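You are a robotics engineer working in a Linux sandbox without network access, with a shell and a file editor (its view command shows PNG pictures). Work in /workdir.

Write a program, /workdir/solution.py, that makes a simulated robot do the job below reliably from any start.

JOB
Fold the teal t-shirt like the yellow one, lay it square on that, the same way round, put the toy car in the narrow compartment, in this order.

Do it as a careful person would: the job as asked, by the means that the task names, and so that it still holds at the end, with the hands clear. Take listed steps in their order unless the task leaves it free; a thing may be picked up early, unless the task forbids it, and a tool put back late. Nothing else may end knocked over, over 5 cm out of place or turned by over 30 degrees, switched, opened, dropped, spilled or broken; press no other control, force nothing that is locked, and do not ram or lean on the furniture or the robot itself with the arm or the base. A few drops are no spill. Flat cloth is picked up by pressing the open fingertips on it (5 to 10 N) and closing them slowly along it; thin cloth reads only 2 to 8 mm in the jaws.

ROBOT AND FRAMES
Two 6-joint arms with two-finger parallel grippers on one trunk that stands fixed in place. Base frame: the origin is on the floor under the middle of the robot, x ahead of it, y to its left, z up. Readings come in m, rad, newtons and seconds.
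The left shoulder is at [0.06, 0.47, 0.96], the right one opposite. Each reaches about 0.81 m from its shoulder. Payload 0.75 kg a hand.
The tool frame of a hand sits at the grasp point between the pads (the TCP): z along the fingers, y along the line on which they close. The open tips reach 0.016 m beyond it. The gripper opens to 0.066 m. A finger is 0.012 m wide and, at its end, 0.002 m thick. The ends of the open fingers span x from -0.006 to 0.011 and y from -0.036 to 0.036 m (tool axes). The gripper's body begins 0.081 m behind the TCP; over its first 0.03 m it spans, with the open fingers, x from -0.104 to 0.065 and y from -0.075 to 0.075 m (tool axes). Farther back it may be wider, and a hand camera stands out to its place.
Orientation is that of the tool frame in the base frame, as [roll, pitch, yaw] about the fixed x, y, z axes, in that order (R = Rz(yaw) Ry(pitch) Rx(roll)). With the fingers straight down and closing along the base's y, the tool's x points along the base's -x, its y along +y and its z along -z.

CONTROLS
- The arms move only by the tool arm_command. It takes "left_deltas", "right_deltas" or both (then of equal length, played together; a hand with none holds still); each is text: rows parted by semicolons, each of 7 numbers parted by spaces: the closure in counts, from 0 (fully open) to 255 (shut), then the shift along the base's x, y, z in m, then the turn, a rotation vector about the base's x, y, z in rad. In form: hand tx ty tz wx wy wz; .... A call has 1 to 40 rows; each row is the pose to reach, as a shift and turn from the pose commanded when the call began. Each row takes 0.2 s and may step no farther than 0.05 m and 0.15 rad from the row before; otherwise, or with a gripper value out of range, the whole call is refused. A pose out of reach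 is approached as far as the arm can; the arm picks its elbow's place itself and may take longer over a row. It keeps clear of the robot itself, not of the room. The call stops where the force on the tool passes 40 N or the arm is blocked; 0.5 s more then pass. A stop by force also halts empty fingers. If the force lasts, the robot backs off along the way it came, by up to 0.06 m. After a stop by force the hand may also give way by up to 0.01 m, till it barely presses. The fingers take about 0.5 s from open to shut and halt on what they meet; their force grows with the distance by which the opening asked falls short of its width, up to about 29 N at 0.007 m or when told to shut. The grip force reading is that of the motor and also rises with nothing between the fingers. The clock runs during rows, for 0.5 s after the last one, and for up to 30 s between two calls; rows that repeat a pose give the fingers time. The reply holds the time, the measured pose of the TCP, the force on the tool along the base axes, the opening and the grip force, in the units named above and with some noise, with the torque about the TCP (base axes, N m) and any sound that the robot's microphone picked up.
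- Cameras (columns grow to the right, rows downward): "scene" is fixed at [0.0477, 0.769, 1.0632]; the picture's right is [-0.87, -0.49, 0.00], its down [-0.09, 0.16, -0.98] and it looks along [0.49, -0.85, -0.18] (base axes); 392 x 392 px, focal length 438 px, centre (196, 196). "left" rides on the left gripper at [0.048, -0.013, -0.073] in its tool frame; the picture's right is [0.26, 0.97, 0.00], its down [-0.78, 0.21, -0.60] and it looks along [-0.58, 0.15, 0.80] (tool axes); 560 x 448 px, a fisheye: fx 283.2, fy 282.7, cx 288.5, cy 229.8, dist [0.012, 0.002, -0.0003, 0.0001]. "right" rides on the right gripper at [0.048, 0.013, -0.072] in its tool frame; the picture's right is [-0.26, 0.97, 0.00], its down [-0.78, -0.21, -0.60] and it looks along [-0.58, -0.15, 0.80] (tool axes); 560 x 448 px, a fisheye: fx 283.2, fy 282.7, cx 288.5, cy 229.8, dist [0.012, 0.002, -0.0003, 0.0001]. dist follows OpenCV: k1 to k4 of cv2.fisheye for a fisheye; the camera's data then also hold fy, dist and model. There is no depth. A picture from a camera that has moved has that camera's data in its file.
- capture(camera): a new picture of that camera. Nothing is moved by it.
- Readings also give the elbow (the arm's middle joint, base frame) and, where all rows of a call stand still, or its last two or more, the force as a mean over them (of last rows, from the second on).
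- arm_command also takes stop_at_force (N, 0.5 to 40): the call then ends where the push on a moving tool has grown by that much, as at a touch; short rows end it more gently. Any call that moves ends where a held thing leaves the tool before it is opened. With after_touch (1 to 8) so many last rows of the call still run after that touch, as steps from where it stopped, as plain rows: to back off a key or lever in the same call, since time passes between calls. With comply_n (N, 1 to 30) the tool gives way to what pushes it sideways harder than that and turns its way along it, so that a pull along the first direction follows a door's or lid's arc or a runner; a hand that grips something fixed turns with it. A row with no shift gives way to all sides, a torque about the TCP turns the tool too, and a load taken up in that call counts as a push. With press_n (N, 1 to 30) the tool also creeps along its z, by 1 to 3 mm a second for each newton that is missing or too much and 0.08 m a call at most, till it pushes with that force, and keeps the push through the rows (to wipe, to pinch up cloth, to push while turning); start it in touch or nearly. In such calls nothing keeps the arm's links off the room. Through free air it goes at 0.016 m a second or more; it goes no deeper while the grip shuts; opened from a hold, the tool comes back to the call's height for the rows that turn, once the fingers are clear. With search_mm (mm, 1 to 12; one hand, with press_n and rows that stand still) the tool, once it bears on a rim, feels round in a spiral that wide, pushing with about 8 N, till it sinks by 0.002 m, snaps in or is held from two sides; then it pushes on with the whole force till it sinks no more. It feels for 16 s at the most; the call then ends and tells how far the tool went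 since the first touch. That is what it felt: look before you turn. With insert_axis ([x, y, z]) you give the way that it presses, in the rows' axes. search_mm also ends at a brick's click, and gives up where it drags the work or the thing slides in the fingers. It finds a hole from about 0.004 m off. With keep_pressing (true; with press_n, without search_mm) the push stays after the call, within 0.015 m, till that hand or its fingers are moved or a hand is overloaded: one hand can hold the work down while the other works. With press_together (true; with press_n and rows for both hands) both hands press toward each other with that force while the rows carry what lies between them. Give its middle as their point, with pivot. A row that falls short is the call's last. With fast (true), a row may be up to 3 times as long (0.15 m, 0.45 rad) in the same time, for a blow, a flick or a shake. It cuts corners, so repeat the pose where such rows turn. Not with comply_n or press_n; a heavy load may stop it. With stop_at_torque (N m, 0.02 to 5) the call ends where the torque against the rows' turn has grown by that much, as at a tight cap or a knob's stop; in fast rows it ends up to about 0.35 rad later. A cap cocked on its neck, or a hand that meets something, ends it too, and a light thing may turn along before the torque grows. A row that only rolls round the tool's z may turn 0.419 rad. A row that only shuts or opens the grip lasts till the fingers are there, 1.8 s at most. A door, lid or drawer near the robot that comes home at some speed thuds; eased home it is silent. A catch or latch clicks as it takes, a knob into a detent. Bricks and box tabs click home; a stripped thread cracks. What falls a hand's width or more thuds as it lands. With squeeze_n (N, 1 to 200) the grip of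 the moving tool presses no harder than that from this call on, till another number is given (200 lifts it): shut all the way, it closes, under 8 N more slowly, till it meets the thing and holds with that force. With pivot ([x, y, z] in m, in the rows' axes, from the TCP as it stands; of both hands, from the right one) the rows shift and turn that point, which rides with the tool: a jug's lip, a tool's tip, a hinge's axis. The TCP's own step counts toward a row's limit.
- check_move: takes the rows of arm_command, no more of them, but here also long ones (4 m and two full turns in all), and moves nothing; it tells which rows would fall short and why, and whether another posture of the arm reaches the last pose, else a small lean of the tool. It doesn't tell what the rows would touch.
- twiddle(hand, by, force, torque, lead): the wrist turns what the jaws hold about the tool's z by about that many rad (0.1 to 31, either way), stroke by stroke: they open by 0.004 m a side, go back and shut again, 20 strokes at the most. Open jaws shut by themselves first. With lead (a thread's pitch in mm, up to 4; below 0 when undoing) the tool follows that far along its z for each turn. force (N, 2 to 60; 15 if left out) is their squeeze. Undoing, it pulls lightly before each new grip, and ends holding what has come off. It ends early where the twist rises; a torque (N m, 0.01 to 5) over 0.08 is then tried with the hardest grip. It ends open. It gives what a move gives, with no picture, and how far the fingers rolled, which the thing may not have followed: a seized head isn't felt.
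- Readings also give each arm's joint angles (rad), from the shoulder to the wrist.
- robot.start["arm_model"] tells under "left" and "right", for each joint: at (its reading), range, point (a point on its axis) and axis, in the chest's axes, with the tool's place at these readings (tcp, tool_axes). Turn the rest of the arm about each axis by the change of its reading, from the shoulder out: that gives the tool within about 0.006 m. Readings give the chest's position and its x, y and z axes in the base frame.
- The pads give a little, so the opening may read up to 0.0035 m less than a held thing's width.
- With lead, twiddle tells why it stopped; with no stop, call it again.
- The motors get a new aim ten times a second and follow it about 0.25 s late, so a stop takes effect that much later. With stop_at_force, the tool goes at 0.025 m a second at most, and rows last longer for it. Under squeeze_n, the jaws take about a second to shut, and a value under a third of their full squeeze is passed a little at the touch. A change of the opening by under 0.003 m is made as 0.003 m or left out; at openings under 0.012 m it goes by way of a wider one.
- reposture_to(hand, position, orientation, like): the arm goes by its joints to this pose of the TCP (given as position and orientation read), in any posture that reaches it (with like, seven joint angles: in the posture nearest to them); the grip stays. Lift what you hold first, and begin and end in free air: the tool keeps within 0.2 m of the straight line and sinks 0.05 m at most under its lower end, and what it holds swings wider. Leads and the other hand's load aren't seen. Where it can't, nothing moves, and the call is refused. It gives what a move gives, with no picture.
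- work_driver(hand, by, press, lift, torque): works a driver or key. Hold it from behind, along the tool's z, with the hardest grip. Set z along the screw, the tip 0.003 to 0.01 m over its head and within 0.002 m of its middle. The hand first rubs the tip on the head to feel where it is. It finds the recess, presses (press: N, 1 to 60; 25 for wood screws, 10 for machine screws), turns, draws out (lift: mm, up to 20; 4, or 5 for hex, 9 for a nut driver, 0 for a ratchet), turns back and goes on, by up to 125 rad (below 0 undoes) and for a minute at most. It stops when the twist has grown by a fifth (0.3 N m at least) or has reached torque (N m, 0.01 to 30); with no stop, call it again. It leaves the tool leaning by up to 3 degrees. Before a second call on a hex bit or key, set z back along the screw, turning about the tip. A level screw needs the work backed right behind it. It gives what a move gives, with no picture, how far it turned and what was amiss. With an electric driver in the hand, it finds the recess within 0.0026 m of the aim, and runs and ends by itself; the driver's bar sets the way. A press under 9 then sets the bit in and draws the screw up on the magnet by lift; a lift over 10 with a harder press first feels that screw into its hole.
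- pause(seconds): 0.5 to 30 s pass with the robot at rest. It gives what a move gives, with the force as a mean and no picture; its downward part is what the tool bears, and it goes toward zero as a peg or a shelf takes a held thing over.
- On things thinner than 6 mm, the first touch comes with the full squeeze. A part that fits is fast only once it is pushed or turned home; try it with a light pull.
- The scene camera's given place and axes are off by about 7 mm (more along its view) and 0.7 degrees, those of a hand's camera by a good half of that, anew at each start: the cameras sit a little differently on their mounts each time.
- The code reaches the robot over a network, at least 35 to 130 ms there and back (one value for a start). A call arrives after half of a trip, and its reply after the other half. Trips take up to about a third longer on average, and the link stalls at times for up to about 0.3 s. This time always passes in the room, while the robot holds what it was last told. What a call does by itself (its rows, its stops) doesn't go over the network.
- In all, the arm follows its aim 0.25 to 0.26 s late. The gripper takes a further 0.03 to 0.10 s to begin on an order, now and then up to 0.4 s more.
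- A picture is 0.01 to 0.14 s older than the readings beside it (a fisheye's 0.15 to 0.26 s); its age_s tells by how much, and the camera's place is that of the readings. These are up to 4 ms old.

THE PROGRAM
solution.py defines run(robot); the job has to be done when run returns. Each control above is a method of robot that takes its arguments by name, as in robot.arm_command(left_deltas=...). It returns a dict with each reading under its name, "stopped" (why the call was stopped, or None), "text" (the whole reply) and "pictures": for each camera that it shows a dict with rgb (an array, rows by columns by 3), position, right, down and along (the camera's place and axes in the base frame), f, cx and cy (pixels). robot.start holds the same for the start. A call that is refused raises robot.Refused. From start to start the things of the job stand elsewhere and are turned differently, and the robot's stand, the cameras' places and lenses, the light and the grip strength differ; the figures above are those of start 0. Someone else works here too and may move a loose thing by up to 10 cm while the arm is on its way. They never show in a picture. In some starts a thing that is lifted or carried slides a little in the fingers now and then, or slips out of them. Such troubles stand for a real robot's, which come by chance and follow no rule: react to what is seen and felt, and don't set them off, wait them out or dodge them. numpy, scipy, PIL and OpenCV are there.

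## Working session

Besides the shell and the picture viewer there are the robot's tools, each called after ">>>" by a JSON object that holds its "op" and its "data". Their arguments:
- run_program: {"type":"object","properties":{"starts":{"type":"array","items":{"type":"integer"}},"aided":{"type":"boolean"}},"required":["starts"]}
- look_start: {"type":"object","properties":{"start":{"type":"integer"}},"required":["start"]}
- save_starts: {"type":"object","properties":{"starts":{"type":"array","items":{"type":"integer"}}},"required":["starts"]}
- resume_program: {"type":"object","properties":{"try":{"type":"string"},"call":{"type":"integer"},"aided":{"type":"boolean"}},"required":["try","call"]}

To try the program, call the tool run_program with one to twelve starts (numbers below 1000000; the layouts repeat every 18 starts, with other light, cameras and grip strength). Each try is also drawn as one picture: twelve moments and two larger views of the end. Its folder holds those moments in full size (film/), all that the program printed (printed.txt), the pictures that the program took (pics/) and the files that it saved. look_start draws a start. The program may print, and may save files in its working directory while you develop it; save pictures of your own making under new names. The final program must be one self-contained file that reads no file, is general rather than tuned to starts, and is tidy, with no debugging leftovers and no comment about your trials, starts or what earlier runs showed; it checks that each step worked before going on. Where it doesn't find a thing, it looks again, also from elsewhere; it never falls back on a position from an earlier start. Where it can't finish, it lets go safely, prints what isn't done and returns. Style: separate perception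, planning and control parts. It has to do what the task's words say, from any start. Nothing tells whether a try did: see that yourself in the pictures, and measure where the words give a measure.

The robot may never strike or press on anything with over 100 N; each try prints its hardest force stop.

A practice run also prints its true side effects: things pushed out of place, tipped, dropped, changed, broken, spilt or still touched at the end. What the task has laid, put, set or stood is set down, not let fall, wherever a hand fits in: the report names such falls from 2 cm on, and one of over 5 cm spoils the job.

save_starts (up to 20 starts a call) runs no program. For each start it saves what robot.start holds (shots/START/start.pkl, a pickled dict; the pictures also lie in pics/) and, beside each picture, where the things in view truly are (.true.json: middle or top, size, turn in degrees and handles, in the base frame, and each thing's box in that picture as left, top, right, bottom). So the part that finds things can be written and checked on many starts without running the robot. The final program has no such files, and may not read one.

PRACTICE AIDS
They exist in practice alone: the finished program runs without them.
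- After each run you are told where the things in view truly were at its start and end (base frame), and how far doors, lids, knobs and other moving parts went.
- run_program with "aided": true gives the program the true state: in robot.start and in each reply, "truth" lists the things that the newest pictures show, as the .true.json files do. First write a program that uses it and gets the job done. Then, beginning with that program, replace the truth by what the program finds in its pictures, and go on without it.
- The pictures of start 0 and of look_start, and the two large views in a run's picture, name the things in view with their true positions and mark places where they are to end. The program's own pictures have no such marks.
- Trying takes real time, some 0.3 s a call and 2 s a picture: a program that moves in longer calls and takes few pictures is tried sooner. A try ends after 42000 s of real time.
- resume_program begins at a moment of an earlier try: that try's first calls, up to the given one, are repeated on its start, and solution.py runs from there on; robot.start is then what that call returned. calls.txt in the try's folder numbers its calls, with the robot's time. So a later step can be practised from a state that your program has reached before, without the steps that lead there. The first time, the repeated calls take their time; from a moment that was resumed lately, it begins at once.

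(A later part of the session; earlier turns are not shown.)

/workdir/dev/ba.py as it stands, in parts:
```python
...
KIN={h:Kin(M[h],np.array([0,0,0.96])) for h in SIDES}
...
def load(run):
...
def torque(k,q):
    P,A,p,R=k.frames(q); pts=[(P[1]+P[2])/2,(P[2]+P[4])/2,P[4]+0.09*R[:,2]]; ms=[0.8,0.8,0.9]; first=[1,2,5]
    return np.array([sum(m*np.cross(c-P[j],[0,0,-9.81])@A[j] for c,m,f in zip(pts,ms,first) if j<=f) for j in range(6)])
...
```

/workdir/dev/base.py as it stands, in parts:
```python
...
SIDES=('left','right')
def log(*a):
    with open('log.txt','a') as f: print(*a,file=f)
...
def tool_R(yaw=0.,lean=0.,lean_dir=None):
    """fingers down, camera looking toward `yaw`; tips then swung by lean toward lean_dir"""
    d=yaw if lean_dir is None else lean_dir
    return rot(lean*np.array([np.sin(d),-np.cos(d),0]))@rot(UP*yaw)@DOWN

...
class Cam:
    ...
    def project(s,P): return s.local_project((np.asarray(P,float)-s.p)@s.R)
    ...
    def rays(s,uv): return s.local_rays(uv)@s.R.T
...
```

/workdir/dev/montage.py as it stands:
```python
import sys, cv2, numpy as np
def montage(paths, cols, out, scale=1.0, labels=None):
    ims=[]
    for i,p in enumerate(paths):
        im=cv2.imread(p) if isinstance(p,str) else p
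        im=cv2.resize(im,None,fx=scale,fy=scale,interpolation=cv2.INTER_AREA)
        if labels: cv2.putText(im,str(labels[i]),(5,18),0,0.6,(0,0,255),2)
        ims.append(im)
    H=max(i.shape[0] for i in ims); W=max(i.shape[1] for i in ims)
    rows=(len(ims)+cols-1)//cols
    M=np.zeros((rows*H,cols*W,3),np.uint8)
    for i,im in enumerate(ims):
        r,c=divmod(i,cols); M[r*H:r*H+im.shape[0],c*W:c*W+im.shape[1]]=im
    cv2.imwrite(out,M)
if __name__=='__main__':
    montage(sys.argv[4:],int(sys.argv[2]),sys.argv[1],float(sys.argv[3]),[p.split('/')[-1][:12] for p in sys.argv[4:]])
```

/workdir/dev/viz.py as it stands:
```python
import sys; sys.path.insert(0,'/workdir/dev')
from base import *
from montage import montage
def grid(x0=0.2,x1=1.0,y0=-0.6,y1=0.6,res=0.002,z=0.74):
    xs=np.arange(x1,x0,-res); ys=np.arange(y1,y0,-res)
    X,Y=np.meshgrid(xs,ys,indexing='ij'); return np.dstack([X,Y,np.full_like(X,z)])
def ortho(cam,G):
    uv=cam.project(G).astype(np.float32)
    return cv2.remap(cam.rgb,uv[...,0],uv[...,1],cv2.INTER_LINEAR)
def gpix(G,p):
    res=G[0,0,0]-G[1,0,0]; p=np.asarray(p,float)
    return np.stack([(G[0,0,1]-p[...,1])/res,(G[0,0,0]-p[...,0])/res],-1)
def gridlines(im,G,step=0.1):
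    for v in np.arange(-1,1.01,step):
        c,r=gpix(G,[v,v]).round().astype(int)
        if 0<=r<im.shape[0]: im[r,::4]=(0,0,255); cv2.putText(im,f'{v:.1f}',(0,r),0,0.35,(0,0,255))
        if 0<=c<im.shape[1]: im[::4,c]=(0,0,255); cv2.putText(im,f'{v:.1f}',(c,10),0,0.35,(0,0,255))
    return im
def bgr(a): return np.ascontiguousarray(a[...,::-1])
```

View /workdir/dev/t.png

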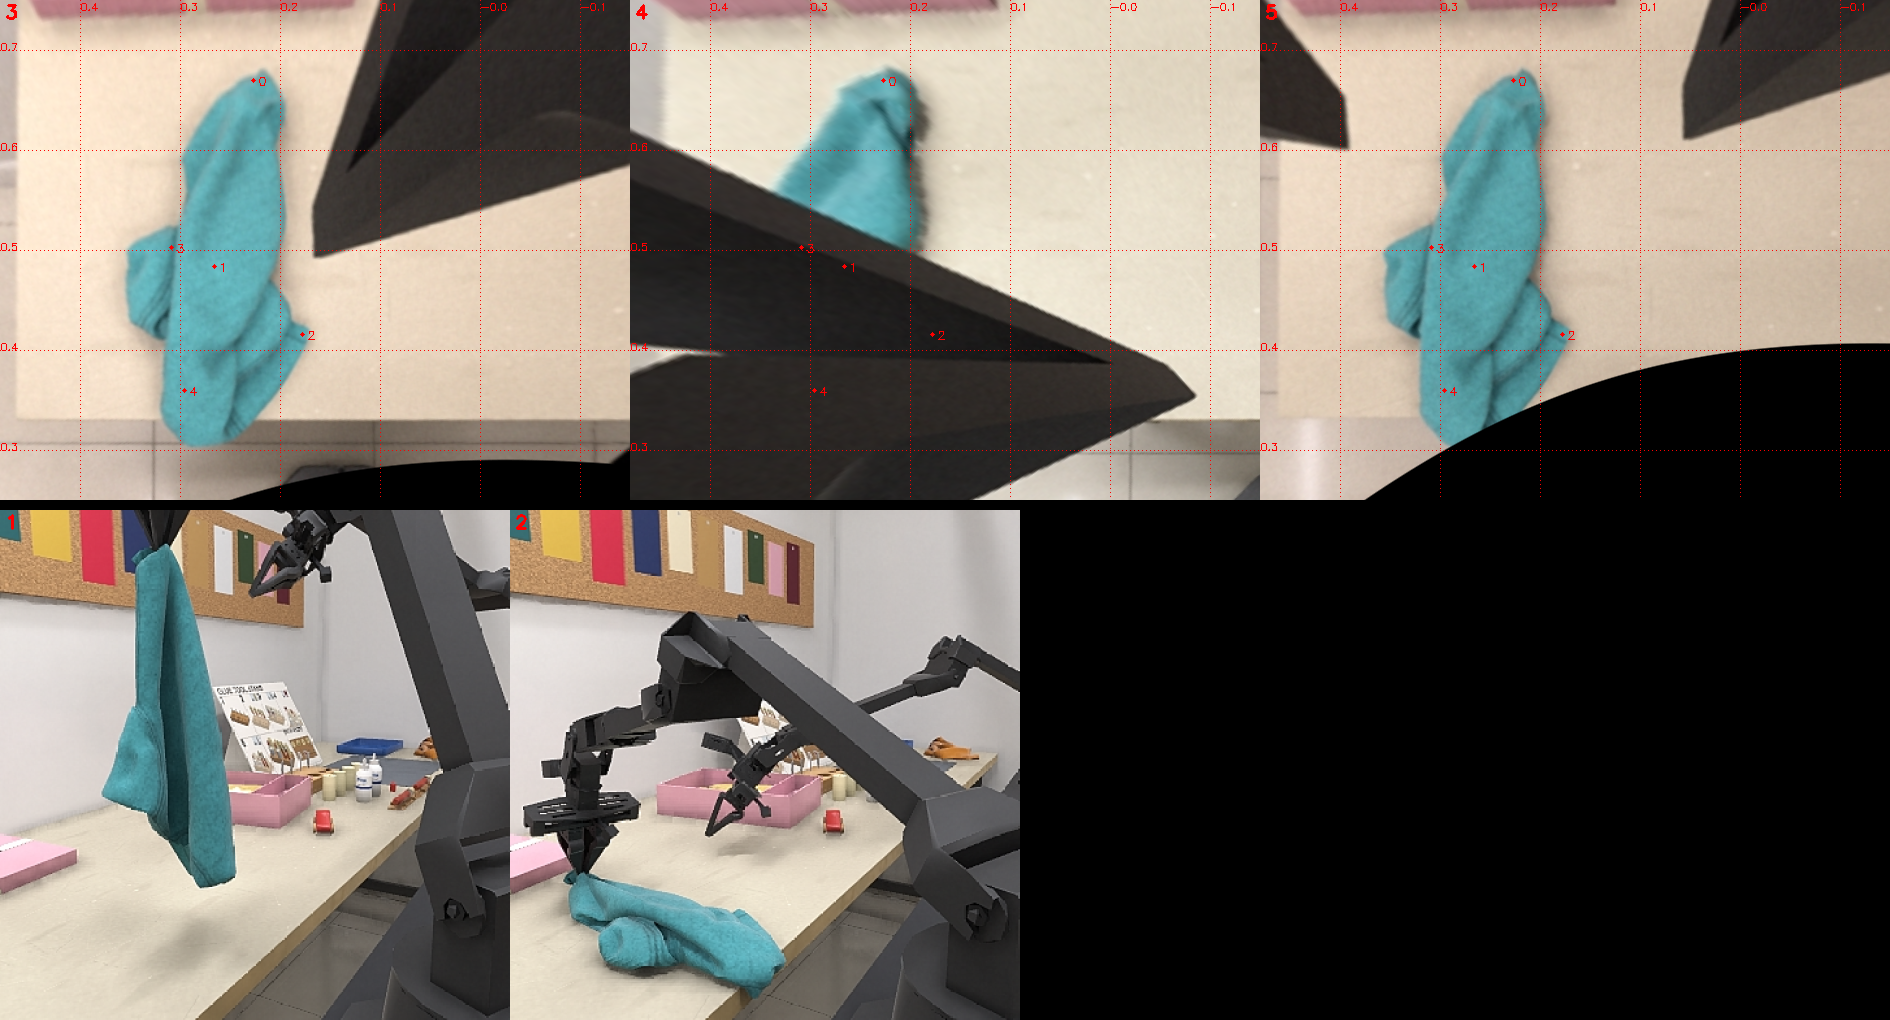

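```bash
cd /workdir; for s in 0 5 9; do stat -c '%y %n' runs/004_start$s/solution.py runs/004_start$s/log.pkl runs/004_start$s/film.png; done; ps aux --sort=-%mem | head -5 | cut -c1-150; python3 - <<'E'
import sys; sys.path.insert(0,'/workdir/dev')
from viz import *
ims=[]
for run,i,box in (('010',2,(300,20,520,200)),('011',1,(40,180,240,392)),('008',3,(40,30,260,240))):
    L=pickle.load(open(f'runs/{run}_start0/log.pkl','rb')); a=bgr(L[i]['pic']['rgb'])[box[1]:box[3],box[0]:box[2]]
    ims.append(cv2.resize(a,None,fx=2.6,fy=2.6,interpolation=cv2.INTER_CUBIC))
montage(ims,3,'dev/t.png')
E
```

```text
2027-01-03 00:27:13.435910150 +0000 runs/004_start0/solution.py
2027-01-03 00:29:13.031236332 +0000 runs/004_start0/log.pkl
1970-01-01 00:00:00.000000000 +0000 runs/004_start0/film.png
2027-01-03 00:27:14.158991307 +0000 runs/004_start5/solution.py
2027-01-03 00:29:29.207237014 +0000 runs/004_start5/log.pkl
1970-01-01 00:00:00.000000000 +0000 runs/004_start5/film.png
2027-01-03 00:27:14.539600579 +0000 runs/004_start9/solution.py
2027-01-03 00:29:10.419236222 +0000 runs/004_start9/log.pkl
1970-01-01 00:00:00.000000000 +0000 runs/004_start9/film.png
USER       PID %CPU %MEM    VSZ   RSS TTY      STAT START   TIME COMMAND
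root         1  0.1  0.3  64892 12824 ?        S<Ll Jan02   0:22 /process_api --firecracker-init --addr 0.0.0.0:2024 --max-ws-buffer-size 32768 --bloc
agent      448  0.0  0.1   5796  4808 ?        Ss   Jan02   0:00 bash /dev/fd/3
agent     2221  0.0  0.1   7112  4236 ?        R    01:58   0:00 ps aux --sort=-%mem
```

View /workdir/dev/t.png

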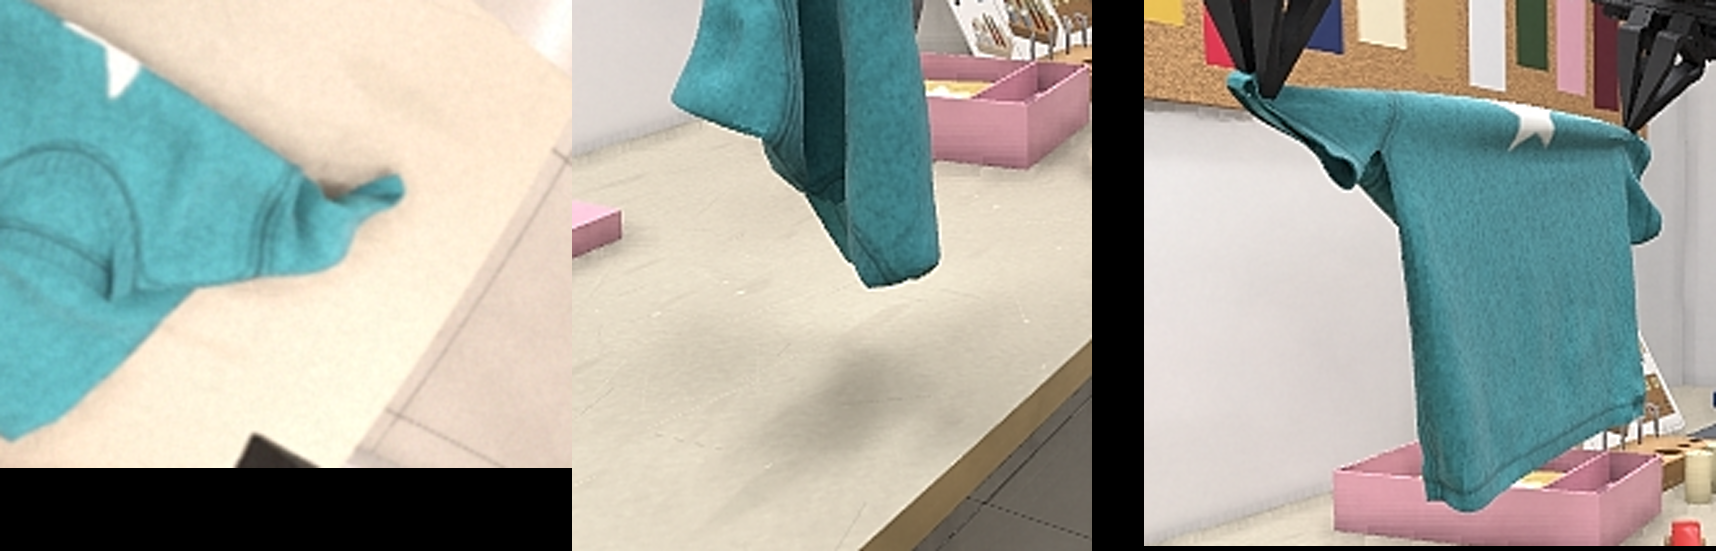

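```bash
cd /workdir; python3 - <<'E'
import sys; sys.path.insert(0,'/workdir/dev')
from ba import *
d=np.radians
V=[((0.35,0.30,1.15),0,0,0),((0.35,0.30,1.15),0,0,255),((0.42,0.20,1.10),-30,0,255),((0.45,0.3,1.0),0,-15,255),((0.5,0.3,1.12),-90,10,255),
           ((0.55,0.35,1.1),130,25,255),((0.45,0.45,1.0),60,0,255),((0.4,0.1,0.9),20,0,255),((0.5,0.15,0.85),-60,10,0),((0.55,0.0,0.9),0,30,0),((0.35,0.25,0.9),0,0,0)]
for s in (0,9):
  L=pickle.load(open(f'runs/004_start{s}/log.pkl','rb'))
  for h,sg,off in (('left',1,0),('right',-1,17))[:2 if s==0 else 1]:
    k=KIN[h]; prev=None; print(s,h)
    for i,(p,yaw,lean,g) in enumerate(V):
        p=np.array(p)*[1,sg,1]; az=np.arctan2(p[1]-k.S[1],p[0]-k.S[0]); q=k.ik(p,tool_R(d(yaw*sg),d(lean),az))
        if prev is not None and i!=1: print((q-prev).round(2),np.degrees(L[off+i]['q']-q).round(2),torque(k,q)[1:5].round(1))
        prev=q
E
```

```text
0 left
[ 0.11  0.39 -0.36  0.   -0.03 -0.41] [-0.54 -0.08 -0.05  0.69  0.49 -0.17] [7.  3.7 0.  0. ]
[-0.23  0.07  0.26  0.   -0.06  0.29] [ 0.05 -0.48 -0.5   0.29  0.28 -0.46] [ 7.3  3.6  0.  -0.2]
[-0.04 -0.1  -0.26 -0.   -0.08 -1.61] [-0.33  3.23 -2.09  1.2   2.47 -0.22] [ 6.9  3.8 -0.   0.1]
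[-0.13 -0.1   0.27 -0.   -0.43  3.71] [ 0.62  2.73 -2.2  -1.32  2.15  0.74] [6.7 4.1 0.  0.3]
[-0.19 -0.1   0.41  0.    0.13 -1.41] [ 0.27  1.36 -0.64 -0.29 -0.01  0.49] [5.7 3.8 0.  0. ]
[ 0.78  0.46 -0.36  0.   -0.1   0.08] [-0.09 -0.65  0.82 -0.52  0.08  0.19] [8.1 3.7 0.  0. ]
[-0.2   0.09  0.03  0.   -0.29 -1.6 ] [-0.1  -0.54  0.01  0.97  0.65 -0.84] [ 8.5  3.7 -0.   0.1]
[ 0.14  0.29 -0.64  0.   -0.    1.18] [-0.32 -0.73  2.07  0.29 -0.99 -0.72] [10.   4.2  0.   0.4]
[-0.12 -0.81  1.28 -0.    0.05 -0.12] [ 0.11  0.52 -0.02 -0.11 -0.14  0.11] [5.5 3.3 0.  0. ]
0 right
[ 0.11  0.39 -0.36  0.   -0.03 -0.41] [-0.77  0.73 -1.57  0.92  1.95 -0.28] [ 7.   3.7 -0.   0. ]
[-0.23  0.07  0.26 -0.   -0.06  0.29] [-0.46 -0.08 -0.93  0.92  1.16 -0.86] [ 7.3  3.6 -0.  -0.2]
[-0.04 -0.1  -0.26  0.   -0.08 -1.61] [-0.1   4.15 -4.01  0.29  3.69 -0.22] [ 6.9  3.8 -0.   0.1]
[-0.13 -0.1   0.27 -0.   -0.43  3.71] [ 0.33  2.16 -1.18 -0.57  0.96  0.05] [6.7 4.1 0.  0.3]
[-0.19 -0.1   0.41  0.    0.13 -1.41] [-0.24  1.47 -0.77  0.57  0.58 -0.66] [5.7 3.8 0.  0. ]
[ 0.78  0.46 -0.36  0.   -0.1   0.08] [-0.44 -0.76  1.21  0.52  0.09 -0.73] [8.1 3.7 0.  0. ]
[-0.2   0.09  0.03 -0.   -0.29 -1.6 ] [-0.22  0.02 -0.57  0.92  2.15 -0.84] [ 8.5  3.7 -0.   0.1]
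[ 0.14  0.29 -0.64  0.   -0.    1.18] [-0.49 -0.24  0.78  1.32  0.2  -1.41] [10.   4.2  0.   0.4]
[-0.12 -0.81  1.29 -0.    0.05 -0.12] [-0.4   0.75  0.2   0.97  0.23 -1.2 ] [5.5 3.3 0.  0. ]
9 left
[ 0.11  0.39 -0.36  0.   -0.03 -0.41] [-0.54 -0.19  0.07  0.92  0.72  0.23] [7.  3.7 0.  0. ]
[-0.23  0.07  0.26  0.   -0.06  0.29] [-0.23 -0.66 -0.62  0.52  0.45 -0.35] [ 7.3  3.6  0.  -0.2]
[-0.04 -0.1  -0.26 -0.   -0.08 -1.61] [-0.33  3.63 -2.78  0.92  3.1  -0.05] [ 6.9  3.8 -0.   0.1]
[-0.13 -0.1   0.27 -0.   -0.43  3.71] [ 0.45  2.28 -1.4  -1.09  1.57  0.45] [6.7 4.1 0.  0.3]
[-0.19 -0.1   0.41  0.    0.13 -1.41] [ 0.04  1.24 -0.46 -0.11 -0.12  0.15] [5.7 3.8 0.  0. ]
[ 0.78  0.46 -0.36  0.   -0.1   0.08] [-0.21 -1.68  2.77  0.   -1.13 -0.1 ] [8.1 3.7 0.  0. ]
[-0.2   0.09  0.03  0.   -0.29 -1.6 ] [-0.22 -0.49  0.52  1.32  0.76 -1.01] [ 8.5  3.7 -0.   0.1]
[ 0.14  0.29 -0.64  0.   -0.    1.18] [-0.43 -1.59  3.79  0.69 -1.79 -1.01] [10.   4.2  0.   0.4]
[-0.12 -0.81  1.28 -0.    0.05 -0.12] [-0.17  0.64  0.21  0.52 -0.14 -0.69] [5.5 3.3 0.  0. ]
```

```bash
cd /workdir; python3 - <<'E'
import sys; sys.path.insert(0,'/workdir/dev')
from viz import *
out={'left':[],'right':[]}; ims=[]
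for s in range(18):
    st=pickle.load(open(f'shots/{s}/start.pkl','rb'))
    for h in SIDES:
        cam=Cam(st['pictures'][h]); R=Rot.from_euler('xyz',st[h+'_orientation']).as_matrix(); p=np.array(st[h+'_position'])
        g=cv2.GaussianBlur(cam.rgb,(0,0),0.7).max(2)
        row=[]
        for sy in (-1,1):
            u=cam.project(p+R@[0.004,sy*0.033,0.016]); x0,y0=int(u[0]-35),int(u[1]-35)
            c=g[y0:y0+70,x0:x0+70]; m=c<0.55*np.percentile(c,90)
            n,lab=cv2.connectedComponents(m.astype(np.uint8)); k=np.bincount(lab[-1][lab[-1]>0]).argmax(); ys,xs=np.nonzero(lab==k)
            d=np.array([-sy*0.55,-1.]); i=np.argmax(xs*d[0]+ys*d[1]); uv=np.array([xs[i]+x0,ys[i]+y0])+0.5
            o=R.T@(cam.p-p); r=R.T@cam.rays(uv); P=o+r*(0.016-o[2])/r[2]; row+=list(P[:2]*1000)
            if s<4:
                im=cv2.resize(bgr(cam.rgb[y0:y0+70,x0:x0+70]),None,fx=3,fy=3,interpolation=cv2.INTER_CUBIC); cv2.circle(im,(xs[i]*3+1,ys[i]*3+1),2,(0,0,255),-1); ims.append(im)
        out[h].append(row)
for h in SIDES:
    a=np.array(out[h]); print(h,np.median(a,0).round(1),a.mean(0).round(1),a.std(0).round(1))
print((R.T@(cam.p-p)),R.T@cam.R)
montage(ims,8,'dev/t.png')
E
```

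```text
Traceback (most recent call last):
  File "<stdin>", line 13, in <module>
ValueError: attempt to get argmax of an empty sequence
```

View /workdir/dev/t.png

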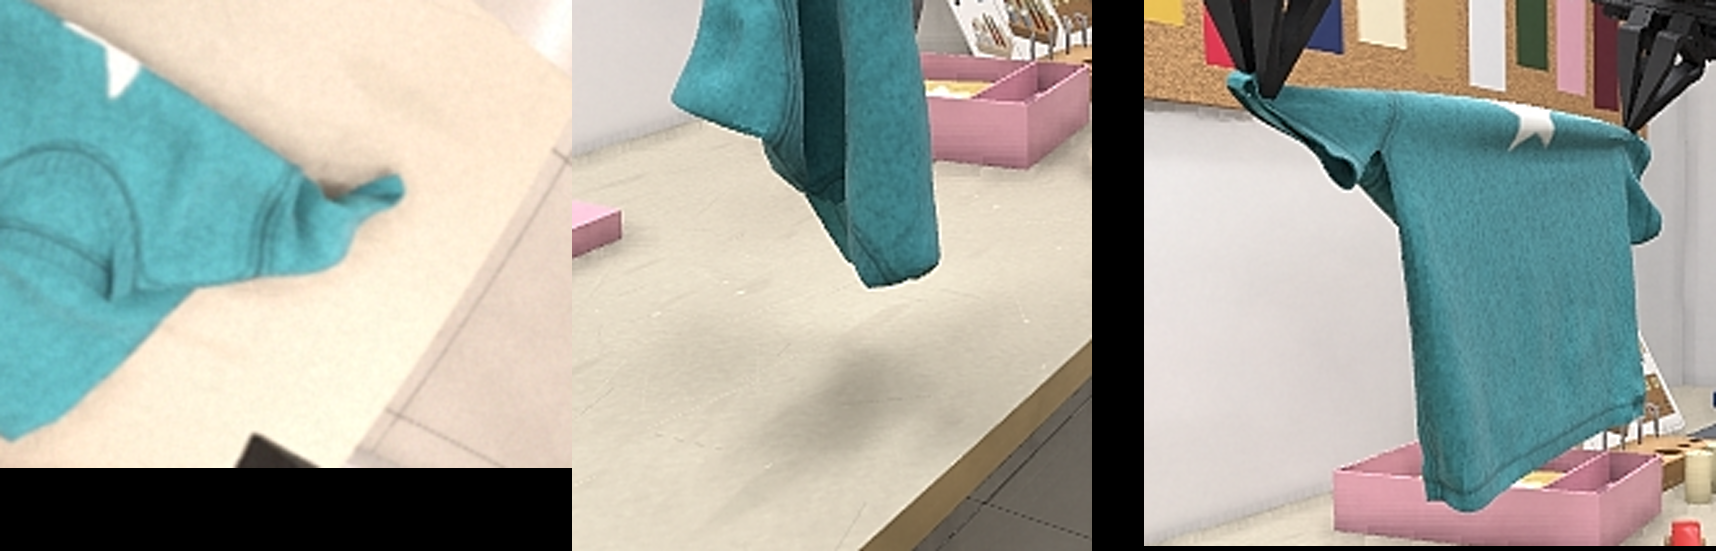

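```bash
cd /workdir; ls; ls dev runs; cat dev/base.py
```

```text
dev
pics
runs
shots
solution.py
start0
dev:
__pycache__
ba.py
base.py
lines.py
m0.png
m12.png
m6.png
montage.py
ms.png
show.py
t.png
t_kin.py
top.py
u.png
viz.py

runs:
002_start1
003_start0
004_start0
004_start5
004_start9
005_start0
006_start0
007_start0
008_start0
009_start0
010_start0
011_start0
import numpy as np, cv2, pickle, time
from scipy.spatial.transform import Rotation as Rot

SIDES=('left','right')
def log(*a):
    with open('log.txt','a') as f: print(*a,file=f)
np.set_printoptions(suppress=True,linewidth=200,precision=4)
UP=np.array([0.,0.,1.])
def unit(v):
    v=np.asarray(v,float); return v/max(np.linalg.norm(v),1e-12)
def rot(w): return cv2.Rodrigues(np.asarray(w,float).reshape(3,1))[0]
def rotvec(R): return Rot.from_matrix(R).as_rotvec()
def wrap(a): return (a+np.pi)%(2*np.pi)-np.pi
DOWN=np.diag([-1.,1.,-1.])
def tool_R(yaw=0.,lean=0.,lean_dir=None):
    """fingers down, camera looking toward `yaw`; tips then swung by lean toward lean_dir"""
    d=yaw if lean_dir is None else lean_dir
    return rot(lean*np.array([np.sin(d),-np.cos(d),0]))@rot(UP*yaw)@DOWN

class Kin:
    def __init__(s,model,chest):
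        k=[0,1,3,4,5,6]
        s.q0=np.array(model['at'])[k]; s.lim=np.array(model['range'])[k]
        s.pt=np.array(model['point'])[k]+chest; s.ax=np.array([unit(a) for a in np.array(model['axis'])[k]])
        s.p0=np.array(model['tcp'])+chest
        u,_,v=np.linalg.svd(np.array(model['tool_axes']).T); s.R0=u@v
        s.S=s.pt[1]; s.L1=np.linalg.norm(s.pt[2]-s.pt[1]); s.L2=np.linalg.norm(s.pt[4]-s.pt[2]); s.L3=np.linalg.norm(s.p0-s.pt[4])
        s.sg=np.sign(s.ax[0,2])
        e=s.pt[2]-s.pt[1]; az=s.sg*s.q0[0]
        s.bend=np.arctan2(e[0]*np.cos(az)+e[1]*np.sin(az),e[2])-s.q0[1]
    def frames(s,q):
        R=np.eye(3); t=np.zeros(3); P=[];A=[];F=[]
        for i in range(6):
            P.append(R@s.pt[i]+t); A.append(R@s.ax[i])
            r=rot(s.ax[i]*(q[i]-s.q0[i])); t=R@(s.pt[i]-r@s.pt[i])+t; R=R@r
        return np.array(P),np.array(A),R@s.p0+t,R@s.R0
    def fk(s,q): return s.frames(q)[2:]
    def ik(s,p,R):
        w=p-s.L3*R[:,2]-s.S; az=np.arctan2(w[1],w[0]); r=np.hypot(w[0],w[1]); d=np.linalg.norm(w)
        if d>=s.L1+s.L2 or d<0.05: return None
        a=np.arctan2(r,w[2])-np.arccos((s.L1**2+d*d-s.L2**2)/(2*s.L1*d))
        b=a+np.pi-np.arccos((s.L1**2+s.L2**2-d*d)/(2*s.L1*s.L2))
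        n=np.array([-np.sin(az),np.cos(az),0]); f=np.array([np.cos(az)*np.sin(b),np.sin(az)*np.sin(b),np.cos(b)])
        z=R[:,2]; q5=np.arccos(np.clip(f@z,-1,1)); n5=unit(np.cross(f,z))
        q4=np.arctan2(np.cross(n,n5)@f,n@n5); q6=np.arctan2(np.cross(n5,R[:,1])@z,n5@R[:,1])
        return np.array([s.sg*az,a-s.bend,b-a+s.bend,s.sg*q4,q5,s.sg*q6])
    def margin(s,p,R):
        q=s.ik(p,R)
        if q is None: return -1.
        lo=s.lim[:,0].copy(); lo[2]=s.bend+0.1
        return float(min((q-lo).min(),(s.lim[:,1]-q).min()))

class Cam:
    def __init__(s,pic):
        s.rgb=pic['rgb']; s.p=np.array(pic['position'],float)
        u,_,v=np.linalg.svd(np.array([pic['right'],pic['down'],pic['along']]).T); s.R=u@v
        s.f=np.array([pic['f'],pic.get('fy',pic['f'])]); s.c=np.array([pic['cx'],pic['cy']])
        s.k=np.array(pic['dist']) if 'dist' in pic else None
    def local_project(s,X):
        if s.k is None: return X[...,:2]/np.maximum(X[...,2:],1e-6)*s.f+s.c
        r=np.hypot(X[...,0],X[...,1]); t=np.arctan2(r,X[...,2]); t2=t*t
        td=t*(1+t2*(s.k[0]+t2*(s.k[1]+t2*(s.k[2]+t2*s.k[3]))))
        return X[...,:2]*(td/np.maximum(r,1e-9))[...,None]*s.f+s.c
    def project(s,P): return s.local_project((np.asarray(P,float)-s.p)@s.R)
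    def local_rays(s,uv):
        m=(np.asarray(uv,float)-s.c)/s.f
        if s.k is None:
            v=np.concatenate([m,np.ones(m.shape[:-1]+(1,))],-1); return v/np.linalg.norm(v,axis=-1,keepdims=True)
        td=np.maximum(np.linalg.norm(m,axis=-1),1e-9); t=td.copy()
        for _ in range(5):
            t2=t*t; t=td/(1+t2*(s.k[0]+t2*(s.k[1]+t2*(s.k[2]+t2*s.k[3]))))
        return np.concatenate([m*(np.sin(t)/td)[...,None],np.cos(t)[...,None]],-1)
    def rays(s,uv): return s.local_rays(uv)@s.R.T
    def on_plane(s,uv,z):
        d=s.rays(uv); return s.p+d*((z-s.p[2])/d[...,2])[...,None]

class Bot:
    def __init__(s,robot,model=None):
        s.r=robot; st=robot.start; s.log=[]; s.last=st
        model=st.get('arm_model') or pickle.load(open('/workdir/shots/0/start.pkl','rb'))['arm_model']
        s.kin={h:Kin(model[h],np.array([0,0,0.96])) for h in SIDES}
        s.read(st); s.cmd={h:(s.p[h].copy(),s.R[h].copy()) for h in SIDES}
        s.grip={h:(0 if s.w[h]>0.06 else 255 if s.w[h]<0.02 else int(255*(1-s.w[h]/0.066))) for h in SIDES}
    def read(s,o):
        s.last=o
        s.p={h:np.array(o[h+'_position']) for h in SIDES}
        s.R={h:Rot.from_euler('xyz',o[h+'_orientation']).as_matrix() for h in SIDES}
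        s.q={h:np.array(o[h+'_joint angles'])[[0,1,3,4,5,6]] for h in SIDES}
        s.w={h:o[h+'_width'] for h in SIDES}
        s.F={h:np.array(o[h+'_wrist_force']) for h in SIDES}
    def send(s,paths,**kw):
        """paths: hand -> list of (p,R,grip)"""
        n=max(len(v) for v in paths.values())
        for a in range(0,n,40):
            args={}; end={}
            for h,v in paths.items():
                v=(list(v)+[v[-1]]*(n-len(v)))[a:a+40]; p0,R0=s.cmd[h]
                args[h+'_deltas']='; '.join(f'{int(g)} '+' '.join(f'{x:.5f}' for x in list(p-p0)+list(rotvec(R@R0.T))) for p,R,g in v)
                end[h]=v[-1]
            t=time.time(); o=s.r.arm_command(**args,**kw); s.read(o)
            for h,(p,R,g) in end.items(): s.cmd[h]=(p.copy(),R.copy()); s.grip[h]=g
            extra=[l for l in o['text'].split('\n') if not any(l.startswith(x) for x in ('time_s','left_','right_','chest','left joints','right joints','stops so far'))]
            for h in paths:
                log(f"  t={o['time_s']:.1f} ({time.time()-t:.0f}s) {h} p={s.p[h].round(4)} e={((s.p[h]-s.cmd[h][0])*1000).round(1)} eR={np.degrees(rotvec(s.R[h]@s.cmd[h][1].T)).round(1)} w={s.w[h]} gf={o[h+'_finger_force']} F={s.F[h]}",o['stopped'] or '',*extra)
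            if o['stopped'] or 'press_n' in kw:
                for h in paths: s.cmd[h]=(s.p[h].copy(),s.R[h].copy())
                if o['stopped']: print('STOP',o['time_s'],o['stopped'][:80]); break
        return o
    def line(s,h,way,step=0.04,turn=0.12,start=None):
        p0,R0=start or s.cmd[h]; out=[]; g=s.grip[h]
        for w in way:
            p=np.array(w[0],float) if w[0] is not None else p0; R=w[1] if len(w)>1 and w[1] is not None else R0
            if len(w)>2: g=w[2]
            d=rotvec(R@R0.T); n=int(max(np.ceil(np.linalg.norm(p-p0)/step),np.ceil(np.linalg.norm(d)/turn),1))
            out+=[(p0+(p-p0)*i/n,rot(d*i/n)@R0,g) for i in range(1,n+1)]; p0,R0=p,R
        return out
    def move(s,h,*way,step=0.04,turn=0.12,**kw):
        return s.send({h:s.line(h,way,step,turn)},**kw)
    def jline(s,h,p,R,g=None):
        k=s.kin[h]; q0=k.ik(*s.cmd[h]); q1=k.ik(np.array(p,float),R)
        if q0 is None: q0=s.q[h]
        assert q1 is not None and k.margin(np.array(p,float),R)>0,('reach',h,p,q1)
        g=s.grip[h] if g is None else g
        for n in range(1,200):
            ps=[s.cmd[h]]+[k.fk(q0+(q1-q0)*i/n) for i in range(1,n)]+[(np.array(p,float),R)]
            if all(np.linalg.norm(a[0]-b[0])<0.047 and np.linalg.norm(rotvec(a[1]@b[1].T))<0.14 for a,b in zip(ps,ps[1:])): break
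        return [(a,b,g) for a,b in ps[1:]]
    def jmove(s,h,p,R,g=None): return s.send({h:s.jline(h,p,R,g)})
    def shot(s,h,settle=False):
        if settle: s.read(s.r.pause(seconds=0.5))
        o=s.r.capture(camera=h); pic=o['pictures'][h]
        rec=dict(side=h,pic=pic,truth=o.get('truth'),q=s.q.get(h),p=s.p.get(h),R=s.R.get(h),w=s.w.get(h),keys=list(o.keys()),allp=dict(s.p),allR=dict(s.R))
        s.log.append(rec); pickle.dump(s.log,open('log.pkl','wb'))
        for t in o.get('truth') or []:
            if t['name'].startswith('teal'): log('  shot',len(s.log)-1,h,'truth',t['own_corners'],t['neck'],t['lies_open'],t['top_z'])
        return rec

    def truth(s,name='teal'):
        for t in s.last.get('truth') or []:
            if t['name'].startswith(name): return t
    def lean_for(s,h,p,yaw,zs=(0.74,0.85)):
        S=s.kin[h].S; az=np.arctan2(p[1]-S[1],p[0]-S[0]); best=None
        for lean in np.radians(np.arange(0,50 if min(zs)<0.85 else 90,2.5)):
            R=tool_R(yaw,lean,az); m=min(s.kin[h].margin(np.array([p[0],p[1],z]),R) for z in zs)
            if m>0.08: return R
            if best is None or m>best[0]: best=(m,R)
        return best[1]
    def pinch(s,h,p,R,width=0.04,depth=0.012,z=0.74,shots=False,n=8):
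        g=int(255*(1-width/0.066)); tip=np.array([p[0],p[1],z]); tcp=tip-0.016*R[:,2]
        s.jmove(h,tcp+UP*0.07,R,g)
        s.move(h,(tcp+UP*0.01,),step=0.02)
        e=s.p[h]-s.cmd[h][0]; e[2]=0
        s.move(h,(tcp-e-UP*depth,),step=0.008)
        if shots: s.shot(h)
        p0,R0=s.cmd[h]; s.send({h:[(p0-UP*0.0002*(i+1),R0,gg) for i,gg in enumerate(np.linspace(g,255,n+1)[1:])]+[(p0-UP*0.0002*n,R0,255)]})
        if shots: s.shot(h)
        s.move(h,(tcp-e+UP*0.03,),step=0.015)
        return s.w[h]
    def both(b,L,R,step=0.03,**kw):
        P={h:[] for h in SIDES}; cur={h:b.cmd[h] for h in SIDES}
        for wl,wr in zip(L,R):
            n=max(len(b.line(h,[w],step,start=cur[h])) for h,w in (('left',wl),('right',wr)))
            for h,w in (('left',wl),('right',wr)):
                p0,R0=cur[h]; p=np.array(w[0],float); R1=w[1] if len(w)>1 else R0; dd=rotvec(R1@R0.T)
                P[h]+=[(p0+(p-p0)*i/n,rot(dd*i/n)@R0,b.grip[h]) for i in range(1,n+1)]; cur[h]=(p,R1)
                m=b.kin[h].margin(p,R1)
                if m<0.02: log('LOW margin',h,p,round(m,2))
        return b.send(P,**kw)
    def fit(s,h,p,yaw):
        p=np.array(p,float); return (p,s.lean_for(h,p,yaw,zs=(p[2],)))
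```

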